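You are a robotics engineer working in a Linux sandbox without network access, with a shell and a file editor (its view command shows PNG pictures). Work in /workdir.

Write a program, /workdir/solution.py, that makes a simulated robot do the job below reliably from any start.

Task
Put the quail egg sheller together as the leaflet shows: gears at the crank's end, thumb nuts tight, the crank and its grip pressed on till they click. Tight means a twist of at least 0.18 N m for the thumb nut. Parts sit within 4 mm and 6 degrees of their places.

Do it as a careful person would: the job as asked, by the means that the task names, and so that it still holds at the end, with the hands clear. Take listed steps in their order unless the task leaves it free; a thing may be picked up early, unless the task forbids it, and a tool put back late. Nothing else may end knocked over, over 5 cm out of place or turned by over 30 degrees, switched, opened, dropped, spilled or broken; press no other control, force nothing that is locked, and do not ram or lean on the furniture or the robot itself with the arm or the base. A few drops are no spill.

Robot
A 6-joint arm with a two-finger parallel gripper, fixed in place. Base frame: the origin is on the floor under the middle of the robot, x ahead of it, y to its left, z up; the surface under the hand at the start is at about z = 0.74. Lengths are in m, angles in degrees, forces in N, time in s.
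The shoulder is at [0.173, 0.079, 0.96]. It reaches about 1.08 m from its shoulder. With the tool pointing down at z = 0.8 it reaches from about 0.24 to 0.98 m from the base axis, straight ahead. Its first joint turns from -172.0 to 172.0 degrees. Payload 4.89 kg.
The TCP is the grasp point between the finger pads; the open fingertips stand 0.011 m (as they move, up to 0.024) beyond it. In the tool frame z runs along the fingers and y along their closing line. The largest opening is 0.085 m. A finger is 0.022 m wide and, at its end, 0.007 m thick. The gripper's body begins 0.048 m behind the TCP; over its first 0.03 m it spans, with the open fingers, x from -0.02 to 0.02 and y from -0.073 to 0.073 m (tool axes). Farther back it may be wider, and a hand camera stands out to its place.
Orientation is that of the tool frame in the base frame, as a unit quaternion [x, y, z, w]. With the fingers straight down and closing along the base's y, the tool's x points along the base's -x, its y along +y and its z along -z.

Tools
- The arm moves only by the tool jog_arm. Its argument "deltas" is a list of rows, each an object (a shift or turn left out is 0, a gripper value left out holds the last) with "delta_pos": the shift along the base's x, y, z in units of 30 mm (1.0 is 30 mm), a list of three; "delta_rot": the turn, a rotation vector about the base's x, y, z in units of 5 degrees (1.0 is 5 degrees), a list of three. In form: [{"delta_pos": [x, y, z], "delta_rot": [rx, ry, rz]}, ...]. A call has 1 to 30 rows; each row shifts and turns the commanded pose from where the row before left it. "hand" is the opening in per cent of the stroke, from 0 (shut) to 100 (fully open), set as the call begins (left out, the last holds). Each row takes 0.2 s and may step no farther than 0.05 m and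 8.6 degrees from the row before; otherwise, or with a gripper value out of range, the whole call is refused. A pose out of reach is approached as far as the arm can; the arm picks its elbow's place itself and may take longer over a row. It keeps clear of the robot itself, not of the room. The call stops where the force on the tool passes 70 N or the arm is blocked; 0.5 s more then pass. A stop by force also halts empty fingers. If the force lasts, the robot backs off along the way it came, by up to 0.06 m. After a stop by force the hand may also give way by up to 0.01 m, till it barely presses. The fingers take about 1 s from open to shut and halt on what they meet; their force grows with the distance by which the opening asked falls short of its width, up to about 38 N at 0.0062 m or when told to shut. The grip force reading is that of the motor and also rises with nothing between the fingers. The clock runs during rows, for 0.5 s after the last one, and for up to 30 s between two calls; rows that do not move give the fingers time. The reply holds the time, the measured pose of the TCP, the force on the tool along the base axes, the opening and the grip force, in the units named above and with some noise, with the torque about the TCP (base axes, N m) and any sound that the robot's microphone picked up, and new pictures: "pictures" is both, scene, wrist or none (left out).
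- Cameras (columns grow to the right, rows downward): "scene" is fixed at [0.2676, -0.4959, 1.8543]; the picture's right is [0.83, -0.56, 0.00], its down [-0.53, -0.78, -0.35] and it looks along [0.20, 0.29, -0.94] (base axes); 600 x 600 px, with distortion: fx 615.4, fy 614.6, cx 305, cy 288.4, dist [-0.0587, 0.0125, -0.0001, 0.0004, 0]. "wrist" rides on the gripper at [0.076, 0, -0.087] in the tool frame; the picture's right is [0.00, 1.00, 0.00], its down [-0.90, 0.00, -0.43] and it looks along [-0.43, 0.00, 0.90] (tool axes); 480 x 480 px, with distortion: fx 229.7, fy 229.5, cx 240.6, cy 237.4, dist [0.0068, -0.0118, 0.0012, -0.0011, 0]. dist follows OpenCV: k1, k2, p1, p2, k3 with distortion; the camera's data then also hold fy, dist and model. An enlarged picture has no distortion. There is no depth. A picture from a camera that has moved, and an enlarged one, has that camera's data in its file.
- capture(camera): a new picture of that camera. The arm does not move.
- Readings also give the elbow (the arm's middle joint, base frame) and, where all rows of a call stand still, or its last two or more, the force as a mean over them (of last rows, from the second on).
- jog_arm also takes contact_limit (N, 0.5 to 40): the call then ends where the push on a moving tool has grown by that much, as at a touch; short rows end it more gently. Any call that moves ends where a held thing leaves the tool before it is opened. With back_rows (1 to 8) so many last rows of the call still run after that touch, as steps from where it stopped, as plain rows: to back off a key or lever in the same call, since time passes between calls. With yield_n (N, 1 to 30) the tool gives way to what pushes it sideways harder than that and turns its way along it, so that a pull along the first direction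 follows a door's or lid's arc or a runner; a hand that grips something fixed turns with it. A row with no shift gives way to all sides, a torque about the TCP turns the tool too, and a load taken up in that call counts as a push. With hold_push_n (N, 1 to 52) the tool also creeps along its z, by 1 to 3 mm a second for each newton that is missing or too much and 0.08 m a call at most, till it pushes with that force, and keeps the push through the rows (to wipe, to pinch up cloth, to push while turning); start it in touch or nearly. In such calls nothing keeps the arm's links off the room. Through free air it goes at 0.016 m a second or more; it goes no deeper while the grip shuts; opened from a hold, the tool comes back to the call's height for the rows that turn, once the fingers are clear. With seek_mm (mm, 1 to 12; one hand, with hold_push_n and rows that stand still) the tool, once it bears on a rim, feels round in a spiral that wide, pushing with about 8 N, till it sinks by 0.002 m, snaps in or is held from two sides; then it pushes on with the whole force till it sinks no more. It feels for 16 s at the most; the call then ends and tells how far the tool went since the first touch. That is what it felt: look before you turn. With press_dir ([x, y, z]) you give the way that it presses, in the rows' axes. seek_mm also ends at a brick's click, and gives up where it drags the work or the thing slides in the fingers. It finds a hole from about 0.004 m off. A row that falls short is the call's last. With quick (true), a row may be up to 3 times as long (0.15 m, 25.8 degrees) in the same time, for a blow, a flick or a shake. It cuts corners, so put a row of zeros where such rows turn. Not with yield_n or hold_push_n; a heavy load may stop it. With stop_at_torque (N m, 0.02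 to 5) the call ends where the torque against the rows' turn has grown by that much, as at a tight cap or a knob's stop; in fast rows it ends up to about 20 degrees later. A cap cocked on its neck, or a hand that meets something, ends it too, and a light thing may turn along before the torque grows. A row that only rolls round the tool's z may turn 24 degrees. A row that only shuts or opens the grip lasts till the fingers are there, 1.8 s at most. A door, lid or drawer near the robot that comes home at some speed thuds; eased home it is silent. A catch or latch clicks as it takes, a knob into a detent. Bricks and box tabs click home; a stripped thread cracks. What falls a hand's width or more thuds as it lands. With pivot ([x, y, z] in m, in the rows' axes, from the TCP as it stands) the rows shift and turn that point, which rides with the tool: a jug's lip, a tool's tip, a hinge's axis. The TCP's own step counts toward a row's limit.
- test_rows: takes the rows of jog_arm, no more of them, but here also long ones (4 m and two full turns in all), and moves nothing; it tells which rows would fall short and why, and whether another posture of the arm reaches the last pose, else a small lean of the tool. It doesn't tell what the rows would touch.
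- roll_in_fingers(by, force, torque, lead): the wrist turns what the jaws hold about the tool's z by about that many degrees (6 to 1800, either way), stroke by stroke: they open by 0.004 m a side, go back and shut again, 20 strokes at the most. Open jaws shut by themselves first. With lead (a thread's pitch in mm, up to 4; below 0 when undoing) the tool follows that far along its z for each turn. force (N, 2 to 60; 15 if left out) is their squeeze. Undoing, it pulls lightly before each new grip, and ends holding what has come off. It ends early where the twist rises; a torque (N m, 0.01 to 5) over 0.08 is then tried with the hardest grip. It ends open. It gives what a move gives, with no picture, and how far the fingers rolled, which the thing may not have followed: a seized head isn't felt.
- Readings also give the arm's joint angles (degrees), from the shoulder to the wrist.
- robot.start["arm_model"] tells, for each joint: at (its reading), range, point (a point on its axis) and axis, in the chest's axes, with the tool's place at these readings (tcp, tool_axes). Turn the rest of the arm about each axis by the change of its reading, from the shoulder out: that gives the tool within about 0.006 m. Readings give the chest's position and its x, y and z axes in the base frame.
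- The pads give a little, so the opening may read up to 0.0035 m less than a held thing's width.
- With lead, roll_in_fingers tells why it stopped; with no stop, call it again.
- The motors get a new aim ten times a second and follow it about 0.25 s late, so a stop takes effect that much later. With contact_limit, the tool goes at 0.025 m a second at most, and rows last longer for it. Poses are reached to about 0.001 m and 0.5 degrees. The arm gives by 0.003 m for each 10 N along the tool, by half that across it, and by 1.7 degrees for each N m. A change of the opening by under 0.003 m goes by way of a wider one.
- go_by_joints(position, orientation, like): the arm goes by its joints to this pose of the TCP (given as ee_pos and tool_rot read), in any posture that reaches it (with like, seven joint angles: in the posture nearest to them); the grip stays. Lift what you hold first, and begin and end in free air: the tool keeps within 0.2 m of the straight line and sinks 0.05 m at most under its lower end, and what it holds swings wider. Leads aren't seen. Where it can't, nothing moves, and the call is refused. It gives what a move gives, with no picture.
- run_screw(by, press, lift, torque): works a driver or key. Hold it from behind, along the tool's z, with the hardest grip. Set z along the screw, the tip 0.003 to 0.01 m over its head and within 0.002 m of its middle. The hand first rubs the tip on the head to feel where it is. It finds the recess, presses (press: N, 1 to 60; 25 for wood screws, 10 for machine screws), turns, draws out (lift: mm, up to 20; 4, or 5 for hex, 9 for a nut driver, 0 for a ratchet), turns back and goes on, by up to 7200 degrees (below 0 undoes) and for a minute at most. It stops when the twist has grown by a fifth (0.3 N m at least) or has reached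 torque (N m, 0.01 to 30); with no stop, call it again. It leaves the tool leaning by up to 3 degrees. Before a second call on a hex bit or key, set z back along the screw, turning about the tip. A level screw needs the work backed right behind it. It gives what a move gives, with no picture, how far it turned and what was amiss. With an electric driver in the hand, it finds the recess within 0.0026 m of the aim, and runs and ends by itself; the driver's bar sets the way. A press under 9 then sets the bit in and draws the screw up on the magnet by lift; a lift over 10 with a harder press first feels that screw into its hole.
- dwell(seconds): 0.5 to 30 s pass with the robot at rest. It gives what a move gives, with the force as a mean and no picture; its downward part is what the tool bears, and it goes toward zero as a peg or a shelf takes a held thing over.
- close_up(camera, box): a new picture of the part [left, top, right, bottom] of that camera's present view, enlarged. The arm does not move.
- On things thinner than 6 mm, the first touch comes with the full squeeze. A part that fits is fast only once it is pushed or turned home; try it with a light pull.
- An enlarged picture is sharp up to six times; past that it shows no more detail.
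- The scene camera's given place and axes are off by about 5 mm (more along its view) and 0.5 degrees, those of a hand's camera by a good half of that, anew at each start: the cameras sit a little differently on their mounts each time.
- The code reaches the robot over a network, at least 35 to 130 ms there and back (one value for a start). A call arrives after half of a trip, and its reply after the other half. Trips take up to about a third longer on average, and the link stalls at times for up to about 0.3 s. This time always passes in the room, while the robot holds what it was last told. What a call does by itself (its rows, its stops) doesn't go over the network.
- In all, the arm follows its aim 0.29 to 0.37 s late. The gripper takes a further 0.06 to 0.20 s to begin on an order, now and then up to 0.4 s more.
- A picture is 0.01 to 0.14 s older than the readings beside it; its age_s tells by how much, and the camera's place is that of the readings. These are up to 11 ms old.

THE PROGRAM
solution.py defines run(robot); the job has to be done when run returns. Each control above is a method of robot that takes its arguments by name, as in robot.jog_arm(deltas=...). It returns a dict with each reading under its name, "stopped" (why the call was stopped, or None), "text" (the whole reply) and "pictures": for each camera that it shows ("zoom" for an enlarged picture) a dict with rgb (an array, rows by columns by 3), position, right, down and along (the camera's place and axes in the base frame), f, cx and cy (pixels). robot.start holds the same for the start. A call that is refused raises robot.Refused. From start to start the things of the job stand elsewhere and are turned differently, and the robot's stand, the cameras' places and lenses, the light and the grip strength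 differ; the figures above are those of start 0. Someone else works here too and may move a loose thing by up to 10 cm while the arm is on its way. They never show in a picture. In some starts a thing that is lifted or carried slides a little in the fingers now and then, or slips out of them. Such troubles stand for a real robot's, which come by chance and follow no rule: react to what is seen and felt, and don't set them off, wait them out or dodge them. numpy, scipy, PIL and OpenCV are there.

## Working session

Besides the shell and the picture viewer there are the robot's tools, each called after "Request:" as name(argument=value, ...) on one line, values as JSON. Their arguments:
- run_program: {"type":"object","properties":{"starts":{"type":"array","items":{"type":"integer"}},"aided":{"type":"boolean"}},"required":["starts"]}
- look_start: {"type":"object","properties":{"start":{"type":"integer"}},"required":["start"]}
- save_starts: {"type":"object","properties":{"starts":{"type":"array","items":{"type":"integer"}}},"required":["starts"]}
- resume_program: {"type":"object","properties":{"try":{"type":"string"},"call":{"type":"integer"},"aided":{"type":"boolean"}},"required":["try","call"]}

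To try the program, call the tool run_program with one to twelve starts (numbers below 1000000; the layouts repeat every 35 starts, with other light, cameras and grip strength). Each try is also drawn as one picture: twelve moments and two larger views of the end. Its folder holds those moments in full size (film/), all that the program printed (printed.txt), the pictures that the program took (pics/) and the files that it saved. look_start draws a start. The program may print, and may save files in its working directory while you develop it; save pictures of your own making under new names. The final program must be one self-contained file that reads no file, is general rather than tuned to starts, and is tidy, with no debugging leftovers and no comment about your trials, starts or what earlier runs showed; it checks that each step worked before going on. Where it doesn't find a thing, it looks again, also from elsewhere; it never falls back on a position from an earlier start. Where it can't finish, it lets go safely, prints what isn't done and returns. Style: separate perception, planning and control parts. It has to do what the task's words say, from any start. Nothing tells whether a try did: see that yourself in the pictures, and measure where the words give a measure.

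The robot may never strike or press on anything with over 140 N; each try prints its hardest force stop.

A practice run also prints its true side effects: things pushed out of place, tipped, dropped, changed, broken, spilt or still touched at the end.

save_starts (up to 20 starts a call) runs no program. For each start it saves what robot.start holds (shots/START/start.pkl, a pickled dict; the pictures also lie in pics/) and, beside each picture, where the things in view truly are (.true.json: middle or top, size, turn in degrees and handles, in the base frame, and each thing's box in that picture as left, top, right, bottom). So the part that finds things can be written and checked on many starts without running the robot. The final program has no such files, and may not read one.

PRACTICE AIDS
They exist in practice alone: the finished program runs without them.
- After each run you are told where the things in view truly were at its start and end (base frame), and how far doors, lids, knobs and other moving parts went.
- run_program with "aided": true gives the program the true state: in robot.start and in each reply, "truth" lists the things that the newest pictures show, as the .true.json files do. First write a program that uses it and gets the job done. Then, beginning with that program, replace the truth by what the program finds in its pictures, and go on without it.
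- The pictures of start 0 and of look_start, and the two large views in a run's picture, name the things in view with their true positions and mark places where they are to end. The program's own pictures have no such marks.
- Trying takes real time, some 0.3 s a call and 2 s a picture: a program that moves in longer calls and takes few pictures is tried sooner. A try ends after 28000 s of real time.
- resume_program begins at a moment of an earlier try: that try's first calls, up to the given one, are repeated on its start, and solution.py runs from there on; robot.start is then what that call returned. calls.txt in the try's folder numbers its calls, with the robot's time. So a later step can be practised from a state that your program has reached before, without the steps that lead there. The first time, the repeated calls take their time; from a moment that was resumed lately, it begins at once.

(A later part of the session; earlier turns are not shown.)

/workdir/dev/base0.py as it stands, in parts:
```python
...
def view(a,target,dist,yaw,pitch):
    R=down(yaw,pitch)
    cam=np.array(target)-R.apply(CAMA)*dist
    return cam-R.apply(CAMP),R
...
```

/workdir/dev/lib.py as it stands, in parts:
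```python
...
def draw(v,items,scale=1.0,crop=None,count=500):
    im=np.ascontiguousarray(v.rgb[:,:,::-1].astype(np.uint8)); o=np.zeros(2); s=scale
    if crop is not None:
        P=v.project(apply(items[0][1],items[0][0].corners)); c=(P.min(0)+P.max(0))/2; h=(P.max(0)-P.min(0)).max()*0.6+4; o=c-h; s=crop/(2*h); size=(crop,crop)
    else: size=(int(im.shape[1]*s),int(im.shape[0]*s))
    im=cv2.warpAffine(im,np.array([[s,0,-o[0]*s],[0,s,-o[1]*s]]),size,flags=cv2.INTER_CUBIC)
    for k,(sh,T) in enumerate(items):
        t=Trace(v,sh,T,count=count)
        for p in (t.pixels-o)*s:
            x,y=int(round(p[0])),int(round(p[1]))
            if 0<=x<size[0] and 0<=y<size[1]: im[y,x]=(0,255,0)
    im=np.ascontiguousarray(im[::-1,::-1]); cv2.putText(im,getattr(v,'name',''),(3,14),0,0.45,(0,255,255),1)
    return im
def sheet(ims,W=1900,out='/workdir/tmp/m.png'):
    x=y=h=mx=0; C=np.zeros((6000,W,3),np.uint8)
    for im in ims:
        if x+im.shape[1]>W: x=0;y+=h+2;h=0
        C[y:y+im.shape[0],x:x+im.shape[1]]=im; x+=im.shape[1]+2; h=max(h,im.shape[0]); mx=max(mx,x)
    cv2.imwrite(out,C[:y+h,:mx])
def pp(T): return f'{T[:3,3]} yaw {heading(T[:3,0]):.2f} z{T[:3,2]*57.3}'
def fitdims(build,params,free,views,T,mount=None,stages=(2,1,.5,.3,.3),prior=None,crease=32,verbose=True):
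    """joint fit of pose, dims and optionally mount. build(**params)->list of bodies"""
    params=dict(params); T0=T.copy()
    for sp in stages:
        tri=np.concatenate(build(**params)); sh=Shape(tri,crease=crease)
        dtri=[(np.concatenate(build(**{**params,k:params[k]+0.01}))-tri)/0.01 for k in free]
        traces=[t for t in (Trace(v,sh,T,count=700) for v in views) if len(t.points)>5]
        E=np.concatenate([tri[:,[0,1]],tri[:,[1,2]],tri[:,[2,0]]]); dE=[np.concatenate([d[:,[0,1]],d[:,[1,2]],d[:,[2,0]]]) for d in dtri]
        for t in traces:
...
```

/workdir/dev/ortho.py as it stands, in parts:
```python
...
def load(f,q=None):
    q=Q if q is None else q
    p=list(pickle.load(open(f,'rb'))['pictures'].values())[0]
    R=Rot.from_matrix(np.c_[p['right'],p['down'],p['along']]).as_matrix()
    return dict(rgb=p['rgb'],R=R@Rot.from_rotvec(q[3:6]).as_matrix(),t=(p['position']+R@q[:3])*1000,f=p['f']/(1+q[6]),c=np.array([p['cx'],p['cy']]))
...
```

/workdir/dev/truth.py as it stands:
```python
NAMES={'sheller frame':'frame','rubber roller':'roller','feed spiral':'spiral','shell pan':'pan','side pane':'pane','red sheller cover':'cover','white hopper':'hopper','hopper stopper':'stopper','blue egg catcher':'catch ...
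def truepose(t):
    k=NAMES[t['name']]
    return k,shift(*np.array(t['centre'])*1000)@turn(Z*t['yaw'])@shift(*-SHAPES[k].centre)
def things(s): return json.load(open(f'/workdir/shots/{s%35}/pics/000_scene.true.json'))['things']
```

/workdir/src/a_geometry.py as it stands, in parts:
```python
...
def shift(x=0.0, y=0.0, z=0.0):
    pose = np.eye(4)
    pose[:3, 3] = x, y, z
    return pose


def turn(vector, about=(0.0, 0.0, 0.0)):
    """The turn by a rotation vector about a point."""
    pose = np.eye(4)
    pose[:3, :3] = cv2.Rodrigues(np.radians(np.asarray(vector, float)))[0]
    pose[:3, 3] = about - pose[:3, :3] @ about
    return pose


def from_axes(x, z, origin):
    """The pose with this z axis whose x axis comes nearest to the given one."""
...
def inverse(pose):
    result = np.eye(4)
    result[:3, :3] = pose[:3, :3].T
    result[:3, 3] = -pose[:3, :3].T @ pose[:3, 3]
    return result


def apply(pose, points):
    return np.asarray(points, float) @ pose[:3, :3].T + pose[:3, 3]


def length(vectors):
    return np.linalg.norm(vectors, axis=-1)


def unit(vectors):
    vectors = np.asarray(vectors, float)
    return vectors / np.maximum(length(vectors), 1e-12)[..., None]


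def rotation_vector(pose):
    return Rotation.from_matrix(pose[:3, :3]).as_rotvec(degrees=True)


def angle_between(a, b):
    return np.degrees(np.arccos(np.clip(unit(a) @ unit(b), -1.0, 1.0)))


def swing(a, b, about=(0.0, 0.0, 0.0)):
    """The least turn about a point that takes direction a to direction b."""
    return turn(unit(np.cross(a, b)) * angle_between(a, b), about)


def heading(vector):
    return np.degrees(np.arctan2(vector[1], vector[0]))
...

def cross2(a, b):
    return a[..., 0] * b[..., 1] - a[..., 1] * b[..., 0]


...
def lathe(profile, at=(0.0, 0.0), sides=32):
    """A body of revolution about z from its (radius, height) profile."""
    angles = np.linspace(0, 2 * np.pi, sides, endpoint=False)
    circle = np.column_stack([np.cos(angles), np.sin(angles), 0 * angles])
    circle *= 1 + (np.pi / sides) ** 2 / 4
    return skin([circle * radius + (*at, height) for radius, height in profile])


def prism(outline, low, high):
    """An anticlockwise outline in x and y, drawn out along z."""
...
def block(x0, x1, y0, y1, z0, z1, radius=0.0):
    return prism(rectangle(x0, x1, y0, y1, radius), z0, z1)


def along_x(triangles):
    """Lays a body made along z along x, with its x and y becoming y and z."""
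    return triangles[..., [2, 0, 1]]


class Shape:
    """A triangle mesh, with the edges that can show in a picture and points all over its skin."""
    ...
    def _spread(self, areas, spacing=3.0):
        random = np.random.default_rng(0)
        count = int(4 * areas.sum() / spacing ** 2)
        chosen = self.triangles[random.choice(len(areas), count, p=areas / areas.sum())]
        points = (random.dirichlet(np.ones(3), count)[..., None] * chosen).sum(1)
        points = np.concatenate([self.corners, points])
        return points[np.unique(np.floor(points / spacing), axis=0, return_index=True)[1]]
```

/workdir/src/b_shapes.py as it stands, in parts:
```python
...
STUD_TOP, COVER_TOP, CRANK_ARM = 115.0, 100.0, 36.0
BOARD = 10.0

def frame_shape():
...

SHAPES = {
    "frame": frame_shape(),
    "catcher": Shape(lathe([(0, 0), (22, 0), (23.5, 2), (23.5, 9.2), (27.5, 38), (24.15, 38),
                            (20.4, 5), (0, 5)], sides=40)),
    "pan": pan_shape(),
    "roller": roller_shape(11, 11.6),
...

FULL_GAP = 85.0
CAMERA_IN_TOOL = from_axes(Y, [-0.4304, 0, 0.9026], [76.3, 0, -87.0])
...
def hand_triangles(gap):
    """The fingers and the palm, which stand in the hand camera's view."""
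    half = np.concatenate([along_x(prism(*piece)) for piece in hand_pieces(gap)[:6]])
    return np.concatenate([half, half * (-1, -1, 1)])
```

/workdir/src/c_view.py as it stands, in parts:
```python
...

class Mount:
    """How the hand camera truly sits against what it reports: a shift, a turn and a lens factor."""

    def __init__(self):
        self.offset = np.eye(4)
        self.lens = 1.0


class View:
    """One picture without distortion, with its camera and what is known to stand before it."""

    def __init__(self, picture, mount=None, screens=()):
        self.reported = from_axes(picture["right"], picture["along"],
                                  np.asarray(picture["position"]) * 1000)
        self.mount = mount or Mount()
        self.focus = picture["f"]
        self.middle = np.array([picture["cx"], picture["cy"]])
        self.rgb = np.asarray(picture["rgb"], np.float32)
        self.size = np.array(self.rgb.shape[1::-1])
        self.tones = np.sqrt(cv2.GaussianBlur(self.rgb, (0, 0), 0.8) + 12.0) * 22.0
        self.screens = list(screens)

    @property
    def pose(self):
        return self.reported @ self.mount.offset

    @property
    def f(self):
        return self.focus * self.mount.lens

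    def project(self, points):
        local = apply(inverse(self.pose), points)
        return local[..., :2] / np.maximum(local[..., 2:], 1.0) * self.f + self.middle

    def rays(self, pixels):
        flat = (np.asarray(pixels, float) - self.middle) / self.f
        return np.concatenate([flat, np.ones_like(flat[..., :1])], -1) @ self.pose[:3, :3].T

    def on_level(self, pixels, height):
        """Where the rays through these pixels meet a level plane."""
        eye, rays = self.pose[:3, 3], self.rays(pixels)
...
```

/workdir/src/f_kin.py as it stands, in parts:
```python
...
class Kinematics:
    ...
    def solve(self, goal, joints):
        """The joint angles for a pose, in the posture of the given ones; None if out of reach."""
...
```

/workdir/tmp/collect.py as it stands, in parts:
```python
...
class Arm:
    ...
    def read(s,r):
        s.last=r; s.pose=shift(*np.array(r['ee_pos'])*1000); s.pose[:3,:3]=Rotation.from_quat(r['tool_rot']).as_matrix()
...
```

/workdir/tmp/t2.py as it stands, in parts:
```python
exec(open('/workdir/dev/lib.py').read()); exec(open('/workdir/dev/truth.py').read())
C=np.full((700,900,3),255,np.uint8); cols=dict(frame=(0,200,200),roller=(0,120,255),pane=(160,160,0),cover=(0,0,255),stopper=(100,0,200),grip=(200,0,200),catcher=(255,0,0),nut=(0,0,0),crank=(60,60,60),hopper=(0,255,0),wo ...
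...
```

```bash
cd /workdir && cat >> dev/lib.py <<'E'
def loadset(s,mount=None,only=None):
    D=pickle.load(open(f'/workdir/data/v{s}.pkl','rb')); mount=mount or Mount(); out={}
    for n,d in D.items():
        if only and not any(o in n for o in only): continue
        p=dict(d['picture']); p['rgb']=cv2.imdecode(p['rgb'],1)
        v=View(p,mount,[apply(d['tool'],hand_triangles(d['gap']))]); v.name=f'{s}:{n}'; v.tool=d['tool']; out[n]=v
    return out
E
python - <<'E'
exec(open('dev/lib.py').read()); exec(open('dev/truth.py').read())
ims=[]
for s in (35,36,37,38,51,52,58,60):
    V=loadset(s,only=['nut','grip','crank','hopper','catcher','stopper','shaft'])
    row=[]
    for k in ('nut','grip','crank','hopper','catcher','stopper','shaft'):
        for n,v in V.items():
            if k in n and (n.endswith('0') or k in('nut','hopper')):
                im=v.rgb[::-1,::-1,::-1].astype(np.uint8); c=120 if k in('nut','grip') else 60
                im=cv2.resize(im[c:-c,c:-c],(168,168),interpolation=cv2.INTER_AREA); cv2.putText(im,v.name,(3,14),0,0.4,(0,255,255),1); row.append(im)
    ims+=row
sheet(ims,W=1875)
E
```

```text
(no output)
```

View /workdir/tmp/m.png

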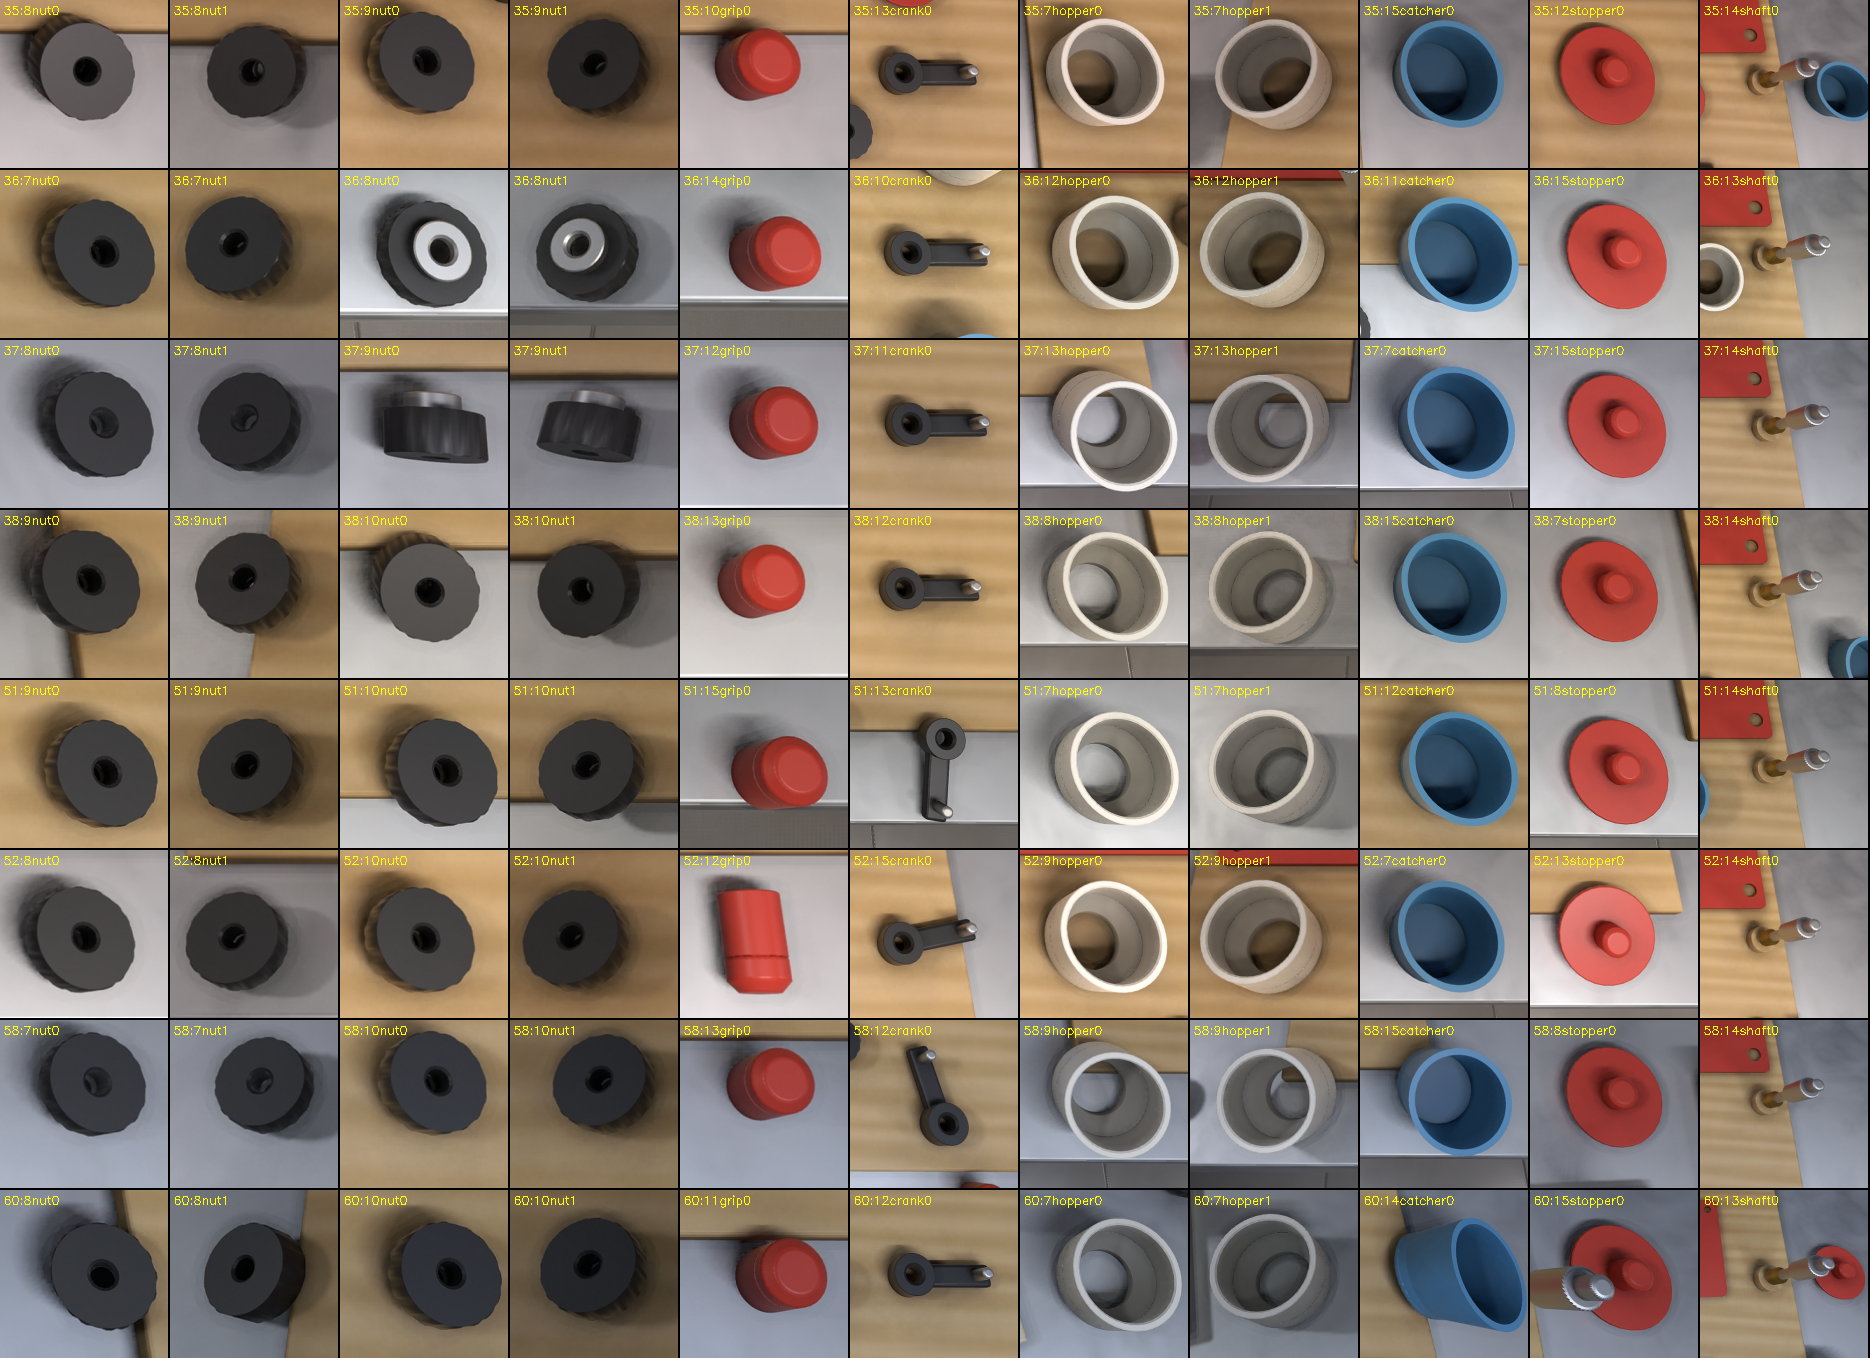

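```bash
cd /workdir && python - <<'E'
import re
s=open('src/c_view.py').read()
head=s[:s.index('class Mount')]
new='''class Mount:
    """How the hand camera truly sits against the pose that it reports."""

    def __init__(self):
        self.offset = np.eye(4)


class Camera:
    """A camera without distortion, and the screens (meshes) known to stand before it."""

    def __init__(self, reported, f, middle, size, mount, screens):
        self.reported, self.mount, self.screens = reported, mount, list(screens)
        self.f, self.middle, self.size = f, np.array(middle), np.array(size)

    @property
    def pose(self):
        return self.reported @ self.mount.offset

    def project(self, points):
        local = apply(inverse(self.pose), points)
        return local[..., :2] / np.maximum(local[..., 2:], 1.0) * self.f + self.middle

    def pixel_size(self, point):
        return max(apply(inverse(self.pose), point)[2], 20.0) / self.f

    def contains(self, pixels, margin=3):
        return np.all((pixels > margin) & (pixels < self.size - 1 - margin), axis=-1)

    def behind(self, points, triangles, slack=0.6):
        """Which of the points lie behind any of the triangles."""
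        eye = self.pose[:3, 3]
        hidden = np.zeros(len(points), bool)
        if not len(points):
            return hidden
        pixels, outlines = self.project(points), self.project(triangles)
        near = np.all((outlines.max(1) > pixels.min(0)) & (outlines.min(1) < pixels.max(0)), axis=1)
        if not near.any():
            return hidden
        spokes = np.moveaxis(triangles[near] - eye, 1, 0)
        walls = np.cross(spokes[[1, 2, 0]], spokes[[2, 0, 1]])
        volume = (spokes[0] * walls[0]).sum(1)
        facing = volume < -1e-3
        rays = points - eye
        rays = (rays * (1 - slack / length(rays))[:, None]).astype(np.float32)
        u, v, w = (walls[:, facing] / volume[facing, None]).astype(np.float32) @ rays.T
        return ((np.minimum(np.minimum(u, v), w) >= 0) & (u + v + w > 1)).any(0)

    def shows(self, points, screens=()):
        """Which of the points are in the picture with nothing known before them."""
        shown = self.contains(self.project(points))
        for triangles in [*self.screens, *screens]:
            shown[shown] = ~self.behind(points[shown], triangles)
        return shown


class View(Camera):
    """One picture with its camera."""

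    def __init__(self, picture, mount, screens):
        self.rgb = np.asarray(picture["rgb"], np.uint8)
        super().__init__(from_axes(picture["right"], picture["along"], 1000 * np.array(picture["position"])),
                         picture["f"], (picture["cx"], picture["cy"]), self.rgb.shape[1::-1], mount, screens)
        self.tones = np.sqrt(cv2.GaussianBlur(self.rgb.astype(np.float32), (0, 0), 0.8) + 12.0) * 22.0

    def unscreened(self):
        """A mask of the pixels that no screen covers."""
        mask = np.ones(self.rgb.shape[:2], np.uint8)
        for triangles in self.screens:
            for outline in np.clip(self.project(triangles), -9000, 9000).astype(np.int32):
                cv2.fillConvexPoly(mask, outline, 0)
        return cv2.erode(mask, np.ones((9, 9), np.uint8), borderValue=0).astype(np.float32)


def sample(image, pixels):
    """An image's values at an array of places (rows by columns by 2)."""
    pixels = np.asarray(pixels, np.float32)
    return cv2.remap(image, pixels[..., 0], pixels[..., 1], cv2.INTER_LINEAR,
                     borderMode=cv2.BORDER_REPLICATE)


def likeness(rgb, colour):
    """How well, from 0 to 1, each pixel has one of the COLOURS."""
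    red, green, blue = np.moveaxis(np.log(rgb + np.float32(6)), -1, 0)
    measures = red - green, blue - green, (rgb.max(-1) / np.float32(255))
    result = 1.0
    for measure, (low, high) in zip(measures, COLOURS[colour]):
        result = result * np.clip(0.5 + np.minimum(measure - low, high - measure) / 0.08, 0, 1)
    return result


def outline(camera, shape, pose, screens, count):
    """About so many points on the edges that a shape shows to a camera, and their directions."""
    eye = apply(inverse(pose), camera.pose[:3, 3])
    facing = np.einsum("esk,ek->es", shape.edge_sides, eye - shape.edges[:, 0]) > 0
    edges = shape.edges[(facing[:, 0] != facing[:, 1]) | shape.sharp & facing.any(1) | shape.open]
    ends = np.cumsum(length(edges[:, 1] - edges[:, 0]))
    places = (np.arange(8 * count) + 0.5) / (8 * count) * ends[-1]
    which = np.searchsorted(ends, places)
    tangents = unit(edges[which, 1] - edges[which, 0])
    points = edges[which, 1] - tangents * (ends[which] - places)[:, None]
    kept = np.flatnonzero(camera.contains(camera.project(apply(pose, points))))
    kept = thinned(kept, 1.5 * count)
    kept = kept[camera.shows(apply(pose, points[kept]), [apply(pose, shape.triangles), *screens])]
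    return points[kept], tangents[kept]


class Trace:
    """Points on a shape's edges in a view, each with the picture's strongest edges beside it."""

    def __init__(self, view, pose, points, tangents, spread):
        self.view, self.points = view, points
        self.pixels = view.project(apply(pose, points))
        tangents = unit(view.project(apply(pose, points + 0.1 * tangents)) - self.pixels)
        self.normals = tangents[:, ::-1] * (1, -1)
        self.spread = np.clip(spread / view.pixel_size(apply(pose, points.mean(0))), 0.9, 25)
        reach = int(3 * self.spread) + 3
        steps = np.arange(-reach, reach + 1)
        line = self.pixels[:, None] + self.normals[:, None] * steps[:, None]
        before, on, after = (sample(view.tones, line + tangents[:, None] * side) for side in (-2, 0, 2))
        mean = (before + on + after) / 3
        across = length(mean[:, 2:] - mean[:, :-2]) / 2
        along = length(after - before)[:, 2:-2] / 4
        left, peak, right = across[:, :-2], across[:, 1:-1], across[:, 2:]
        is_peak = (peak > left) & (peak >= right) & (peak > 1.5 * along)
        offsets = steps[2:-2] + 0.5 * (right - left) / np.maximum(2 * peak - left - right, 1e-3)
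        strengths = np.where(is_peak, peak ** 2 / (peak ** 2 + 5.0 ** 2), 0.0)
        best = np.argsort(-strengths, axis=1)[:, :5]
        self.offsets = np.take_along_axis(np.where(is_peak, offsets, 0.0), best, 1)
        self.strengths = np.take_along_axis(strengths, best, 1)

    def match(self, pose):
        """For each point, how many pixels off the picture's edge lies, and how sure that match is."""
        moved = ((self.view.project(apply(pose, self.points)) - self.pixels) * self.normals).sum(1)
        gaps = self.offsets - moved[:, None]
        weights = self.strengths * np.exp(-0.5 * (gaps / self.spread) ** 2)
        return (weights ** 2 * gaps).sum(1) / ((weights ** 2).sum(1) + 1e-9), weights.max(1)

    def slopes(self, pose, centre):
        """How far each point's picture moves across its edge with the pose, and with the mount."""
        camera = self.view.pose
        world = apply(pose, self.points)
        local = apply(inverse(camera), world)
        outward = (self.normals * local[:, :2]).sum(1) / local[:, 2]
        by_local = np.column_stack([self.normals, -outward]) * (self.view.f / local[:, 2:])
        by_world = by_local @ camera[:3, :3].T
        return np.column_stack([by_world, np.radians(np.cross(world - centre, by_world)),
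                                -by_local, -np.radians(np.cross(local, by_local))])


def traces_of(views, shape, pose, screens, spread, count):
    outlines = [(view, *outline(view, shape, pose, screens, count)) for view in views]
    return [Trace(view, pose, points, tangents, spread) for view, points, tangents in outlines
            if len(points) > 8]


@dataclass
class Doubt:
    """How far a pose may be off: shifts along and turns about the axes of a frame at the thing."""
    shifts: tuple = (20, 20, 20)
    turns: tuple = (20, 20, 20)
    frame: np.ndarray = None


def refine(views, shape, pose, screens=(), doubt=Doubt(), spreads=(2, 1, 0.5, 0.3), count=300, mount=None):
    """Moves a shape, and the camera's mount if given, till its edges lie on those in the pictures."""
    frame = shift(*apply(pose, shape.centre)) if doubt.frame is None else doubt.frame
    axes = np.kron(np.eye(4), frame[:3, :3])
    leeway = np.r_[doubt.shifts, doubt.turns, np.repeat([4, 0.5] if mount else [1e-4, 1e-4], 3)]
    stiffness = axes @ np.diag(leeway ** -2.0) @ axes.T
    centre, travelled = frame[:3, 3], np.zeros(12)
    for spread in spreads:
        traces = traces_of(views, shape, pose, screens, spread, count)
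        for _ in range(12):
            normal, pull = stiffness.copy(), -stiffness @ travelled
            for trace in traces:
                gaps, weights = trace.match(pose)
                slopes = trace.slopes(pose, centre)
                weighted = slopes.T * weights * (100 / count / trace.spread ** 2)
                normal += weighted @ slopes
                pull += weighted @ gaps
            step = 1.3 * np.linalg.solve(normal, pull)
            pose = shift(*step[:3]) @ turn(step[3:6], centre) @ pose
            centre, travelled = centre + step[:3], travelled + step
            if mount:
                mount.offset = mount.offset @ shift(*step[6:9]) @ turn(step[9:])
            if np.abs(step).max() < 0.03 * spread:
                break
    return pose


def support(views, shape, pose, screens=(), spread=0.5, count=300):
    """The share of a shape's visible edges that the pictures bear out; 0 if too few are visible."""
    weights = [trace.match(pose)[1] for trace in traces_of(views, shape, pose, screens, spread, count)]
    return sum(part.sum() for part in weights) / max(sum(map(len, weights)), count / 6)
'''
open('src/c_view.py','w').write(head+new)
g=open('src/a_geometry.py').read()
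g=g.replace('''def cross2(a, b):''','''def thinned(items, count):
    """At most so many of the items, evenly picked."""
    return items[np.linspace(0, len(items) - 1, min(int(count), len(items))).round().astype(int)]


def cross2(a, b):''')
g=g.replace('''    """The least turn about a point that takes direction a to direction b."""
    return turn(unit(np.cross(a, b)) * angle_between(a, b), about)''','''    """The least turn about a point that takes direction a to direction b."""
    axis = np.cross(a, b)
    if length(axis) < 1e-9:
        axis = max(np.cross(a, X), np.cross(a, Y), key=length)
    return turn(unit(axis) * angle_between(a, b), about)''')
g=g.replace('''        return points[np.unique(np.floor(points / spacing), axis=0, return_index=True)[1]]''','''        return random.permutation(points[np.unique(points // spacing, axis=0, return_index=True)[1]])''')
open('src/a_geometry.py','w').write(g)
l=open('dev/lib.py').read()
l=l.replace('''        t=Trace(v,sh,T,count=count)
        for p in (t.pixels-o)*s:''','''        for p in (v.project(apply(T,outline(v,sh,T,(),count)[0]))-o)*s:''')
a=l.index('def fitdims'); b=l.index('def loadset')
l=l[:a]+'''def fitdims(build,params,free,groups,stages=(1,.5,.3,.3),crease=32,verbose=True,zprior=None):
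    """joint fit of shared dims and one pose per group. groups: list of [views,T,doubt6]"""
    params=dict(params); n=len(free); T0=[g[1].copy() for g in groups]
    for sp in stages:
        tri=np.concatenate(build(**params)); sh=Shape(tri,crease=crease)
        dtri=[(np.concatenate(build(**{**params,k:params[k]+0.01}))-tri)/0.01 for k in free]
        E=np.concatenate([tri[:,[0,1]],tri[:,[1,2]],tri[:,[2,0]]]); dE=[np.concatenate([d[:,[0,1]],d[:,[1,2]],d[:,[2,0]]]) for d in dtri]
        TR=[traces_of(g[0],sh,g[1],(),sp,400) for g in groups]
        for t in sum(TR,[]):
            d=E[:,1]-E[:,0]; s=np.clip(np.einsum('pek,ek->pe',t.points[:,None]-E[:,0],d)/np.maximum((d*d).sum(1),1e-9),0,1)
            e=length(E[:,0]+s[...,None]*d-t.points[:,None]).argmin(1); s=s[np.arange(len(e)),e][:,None]
            t.D=np.array([q[e,0]*(1-s)+q[e,1]*s for q in dE]).reshape(len(free),len(e),3)
        for it in range(10):
            N=n+6*len(groups); H=np.eye(N)*1e-1; gr=np.zeros(N); W=[]
            for k,(g,traces) in enumerate(zip(groups,TR)):
                idx=np.r_[0:n,n+6*k:n+6*k+6]; T=g[1]
                for t in traces:
                    r,w=t.match(T); J=t.slopes(T,T[:3,3])[:,:6]; J=np.c_[np.einsum('fpk,pk->pf',t.D,J[:,:3]@T[:3,:3]),J]; W.append(w); w=w/t.spread**2
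                    H[np.ix_(idx,idx)]+=J.T@(J*w[:,None]); gr[idx]+=J.T@(w*r)
                pw=1/np.array(g[2],float)**2; dev=np.r_[T[:3,3]-T0[k][:3,3],rotation_vector(T@inverse(T0[k]))]; H[idx[n:],idx[n:]]+=pw; gr[idx[n:]]-=pw*dev
            x=np.linalg.solve(H,gr)
            for k,g in enumerate(groups): st=x[n+6*k:]; g[1]=shift(*st[:3])@turn(st[3:6],g[1][:3,3])@g[1]
            for k,dv in zip(free,x): params[k]+=dv
            for t in sum(TR,[]): t.points=t.points+np.einsum('f,fpk->pk',x[:n],t.D)
    if verbose: print('support',np.concatenate(W).mean().round(2),{k:round(float(params[k]),2) for k in free})
    return params
SETS=(35,36,37,38,49,51,52,53,56,58,60,68)
'''+l[b:]
open('dev/lib.py','w').write(l)
E
cat > tmp/cal.py <<'E'
exec(open('dev/lib.py').read()); exec(open('dev/truth.py').read())
M={}
for s in SETS:
    m=Mount(); V=list(loadset(s,m,only=['frame']).values()); k,T0=truepose(things(s)[0]); t=time.time()
    T=refine(V,SHAPES['frame'],T0,spreads=(4,3,2,1,.5,.3),mount=m,count=500)
    print(s,pp(inverse(T0)@T),'sup',[round(support([v],SHAPES['frame'],T),2).item() for v in V],m.offset[:3,3],rotation_vector(m.offset),round(time.time()-t,1))
    M[s]=m.offset
    A=list(loadset(s,m).values())
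    # bias between ee and camera
    C=np.array([(inverse(v.tool)@v.reported)[:3,3] for v in A]); R=np.array([rotation_vector(inverse(v.tool@CAMERA_IN_TOOL)@v.reported) for v in A])
    G=np.concatenate([np.c_[np.eye(3),v.tool[:3,:3].T] for v in A]); x=np.linalg.lstsq(G,C.ravel(),rcond=None)[0]
    print('    cam in tool',x[:3],'base bias',x[3:],'res',(G@x-C.ravel()).std().round(2),'rot',R.mean(0),R.std(0))
pickle.dump(M,open('data/mounts.pk','wb'))
E
python tmp/cal.py
```

```text
35 [-0.53  0.07  3.47] yaw 0.26 z[-0.    0.03 57.3 ] sup [0.64, 0.61, 0.64, 0.64] [ 0.03 -1.19 -7.25] [0.14 0.1  0.09] 0.2
    cam in tool [ 76.22  -0.03 -86.45] base bias [ 0.07 -0.18  0.52] res 0.17 rot [-0.06  0.02  0.05] [0.03 0.05 0.06]
36 [0.47 0.36 2.92] yaw 0.18 z[-0.17  0.02 57.3 ] sup [0.61, 0.63, 0.69, 0.58] [-0.63 -1.61  7.33] [ 0.01  0.17 -0.15] 0.2
    cam in tool [ 76.25   0.1  -87.15] base bias [-0.03  0.14 -0.21] res 0.19 rot [ 0.06 -0.08 -0.06] [0.04 0.05 0.05]
37 [ 0.06 -0.2   2.71] yaw 0.42 z[-0.15  0.05 57.3 ] sup [0.59, 0.61, 0.66, 0.58] [ 1.08 -0.1   3.58] [0.04 0.01 0.1 ] 0.2
    cam in tool [ 76.35  -0.05 -86.76] base bias [-0.07 -0.08  0.2 ] res 0.21 rot [ 0.02 -0.02 -0.01] [0.05 0.06 0.04]
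38 [ 1.31 -0.32  3.17] yaw 0.46 z[-0.08  0.01 57.3 ] sup [0.61, 0.6, 0.66, 0.62] [-0.69 -2.32 -1.73] [-0.1   0.06  0.05] 0.2
    cam in tool [ 76.4    0.01 -86.63] base bias [ 0.3  -0.11  0.24] res 0.18 rot [-0.05 -0.05 -0.01] [0.05 0.06 0.06]
49 [ 0.33 -0.51  2.95] yaw 0.31 z[-0.09  0.14 57.3 ] sup [0.61, 0.6, 0.64, 0.58] [ 0.51  0.4  -2.27] [-0.03 -0.03  0.17] 0.2
    cam in tool [ 76.37  -0.07 -87.11] base bias [-0.31  0.15 -0.05] res 0.18 rot [ 0.05 -0.02  0.02] [0.05 0.05 0.04]
51 [-0.71  0.01  3.23] yaw -0.04 z[-0.04 -0.14 57.3 ] sup [0.59, 0.6, 0.65, 0.57] [-1.29  1.42  3.51] [-0.15  0.61  0.24] 0.2
    cam in tool [ 76.15  -0.2  -86.4 ] base bias [0.03 0.38 0.69] res 0.2 rot [-0.05  0.02  0.13] [0.03 0.06 0.06]
52 [ 0.53 -0.33  2.95] yaw 0.63 z[-0.05  0.06 57.3 ] sup [0.59, 0.59, 0.62, 0.58] [-2.83  2.37  1.2 ] [-0.07 -0.1  -0.04] 0.2
    cam in tool [ 76.17   0.15 -86.98] base bias [ 0.06 -0.25  0.05] res 0.19 rot [ 0.06  0.06 -0.01] [0.04 0.05 0.04]
53 [1.27 1.4  3.31] yaw 0.46 z[-0.12 -0.15 57.3 ] sup [0.62, 0.59, 0.66, 0.56] [-0.54  1.38 -4.17] [ 0.15 -0.06  0.06] 0.2
    cam in tool [ 76.42   0.12 -86.33] base bias [ 0.22 -0.42  0.69] res 0.2 rot [-0.08 -0.09  0.09] [0.05 0.05 0.06]
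56 [-0.43 -0.06  2.66] yaw 0.17 z[-0.03  0.18 57.3 ] sup [0.54, 0.61, 0.61, 0.59] [ 1.79  1.78 -3.22] [ 0.16 -0.34 -0.16] 0.2
    cam in tool [ 76.59   0.09 -87.12] base bias [ 0.23  0.2  -0.04] res 0.17 rot [0.01 0.04 0.  ] [0.05 0.05 0.03]
58 [-0.23  0.11  3.23] yaw 0.68 z[-0.1 -0.1 57.3] sup [0.62, 0.6, 0.63, 0.57] [ 1.65 -2.77 -5.2 ] [ 0.03  0.32 -0.14] 0.2
    cam in tool [ 76.32  -0.12 -86.38] base bias [-0.05  0.29  0.58] res 0.2 rot [ 0.02 -0.01 -0.1 ] [0.04 0.06 0.04]
60 [0.58 0.02 2.68] yaw 0.33 z[ 0.01  0.14 57.3 ] sup [0.62, 0.64, 0.67, 0.6] [0.76 0.13 4.85] [ 0.12  0.57 -0.29] 0.2
    cam in tool [ 76.32   0.01 -86.4 ] base bias [0.17 0.12 0.62] res 0.18 rot [-0.07 -0.08 -0.05] [0.05 0.04 0.03]
68 [1.38 0.18 2.98] yaw 0.08 z[-0.16 -0.12 57.3 ] sup [0.59, 0.61, 0.63, 0.58] [-1.12 -0.48  0.15] [ 0.35 -0.14 -0.05] 0.2
    cam in tool [ 76.29  -0.12 -86.82] base bias [0.22 0.13 0.11] res 0.15 rot [-0.02 -0.09 -0.  ] [0.04 0.05 0.04]
```

```bash
cd /workdir && python - <<'E'
s=open('src/b_shapes.py').read()
s=s.replace('''SHAPES = {
    "frame": frame_shape(),''','''def rack_shape():
    bodies = [block(-114, 125, -168, 142, 0, BOARD), block(-114, 125, 136, 142, BOARD, 30)]
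    for x in (-94, 88):
        notches = [(y + dy, z) for y in (-29, -83, -133) for dy, z in ((4, 37), (4, 28), (-4, 28), (-4, 37))]
        bodies.append(along_x(prism([(-155, BOARD), (-11, BOARD), (-11, 37), *notches, (-155, 37)], x, x + 6)))
    for x, y, side in itertools.product((-55, 65), (87, 119), (-8, 2)):
        bodies.append(block(x - 8, x + 8, y + side, y + side + 6, BOARD, 24))
    return Shape(*bodies)


def board_shape():
    return Shape(block(-127, 127, -153, 150, 0, BOARD), block(-127, 127, 144, 150, BOARD, 30),
                 lathe([(12, BOARD), (12, 30), (4.5, 30)], SOCKET, 20))


def leaflet_shape():
    panels = [block(x, x + 100, y, y + 87, 1, 1.01)
              for x, y in itertools.product(range(-200, 200, 100), range(13, 270, 87))]
    return Shape(*[apply(turn(X * 60), body) for body in (block(-212, 212, 0, 305, 0, 1), *panels)])


SHAPES = {
    "leaflet": leaflet_shape(),
    "rack": rack_shape(),
    "board": board_shape(),
    "frame": frame_shape(),''')
s=s.replace("BOARD = 10.0","BOARD, SOCKET = 10.0, (98.0, 0.0)")
s=s.replace('''FULL_GAP = 85.0''','''# Each colour as its ranges of log(red / green), log(blue / green) and brightness.
COLOURS = {
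    "red": ((0.5, 9), (-0.36, 0.3), (0.15, 9)),
    "orange": ((0.28, 0.75), (-9, -0.42), (0.15, 9)),
    "wood": ((0.07, 0.38), (-0.6, -0.13), (0.2, 9)),
    "blue": ((-9, -0.22), (0.1, 9), (0.1, 9)),
    "teal": ((-0.36, -0.05), (-0.15, 0.12), (0.15, 9)),
    "dark": ((-0.17, 0.17), (-0.2, 0.22), (-9, 0.42)),
    "pale": ((-0.1, 0.17), (-0.24, 0.16), (0.3, 9)),
    "grey": ((-0.17, 0.2), (-0.25, 0.22), (-9, 9)),
}

FULL_GAP = 85.0''')
open('src/b_shapes.py','w').write(s)
t=open('dev/truth.py').read()
t=t.replace("shift(*-SHAPES[k].centre)","shift(*-SHAPES[k].centre)@shift(0,0,3*(k=='frame'))")
t+='''def mount_of(s):
    m=Mount(); m.offset=pickle.load(open('/workdir/data/mounts.pk','rb'))[s]; return m
'''
open('dev/truth.py','w').write(t)
E
cat > tmp/t.py <<'E'
exec(open('dev/lib.py').read()); exec(open('dev/truth.py').read())
ims=[]
for s in (36,):
    V=list(loadset(s,mount_of(s),only=['sv']).values()); th=things(s)
    P={}
    P['rack']=truepose([t for t in th if t['name']=='side pane'][0])[1]@shift(-5,-87,-10)
    P['board']=truepose([t for t in th if t['name']=='worm shaft'][0])[1]@shift(-98,0,-10)
    P['leaflet']=shift(771,-105,740)@turn(Z*-90)
    for k in P:
        T=refine(V,SHAPES[k],P[k],doubt=Doubt((20,20,.1),(.01,.01,5)),spreads=(8,5,3,2,1)); print(k,pp(T),support(V,SHAPES[k],T,spread=1.5)); P[k]=T
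    ims+=[draw(v,[(SHAPES[k],T) for k,T in P.items()],scale=1.3,count=2500) for v in V[::-1]]
sheet(ims)
E
python tmp/t.py
```

```text
rack [610.65 183.84 739.75] yaw -90.13 z[ 0.  -0.  57.3] 0.46026283550016484
board [ 600.25 -425.56  739.97] yaw -89.82 z[ 0.  -0.  57.3] 0.6170641187328294
leaflet [ 772.09 -109.65  740.09] yaw -88.59 z[ 0.  -0.  57.3] 0.597404126448233
```

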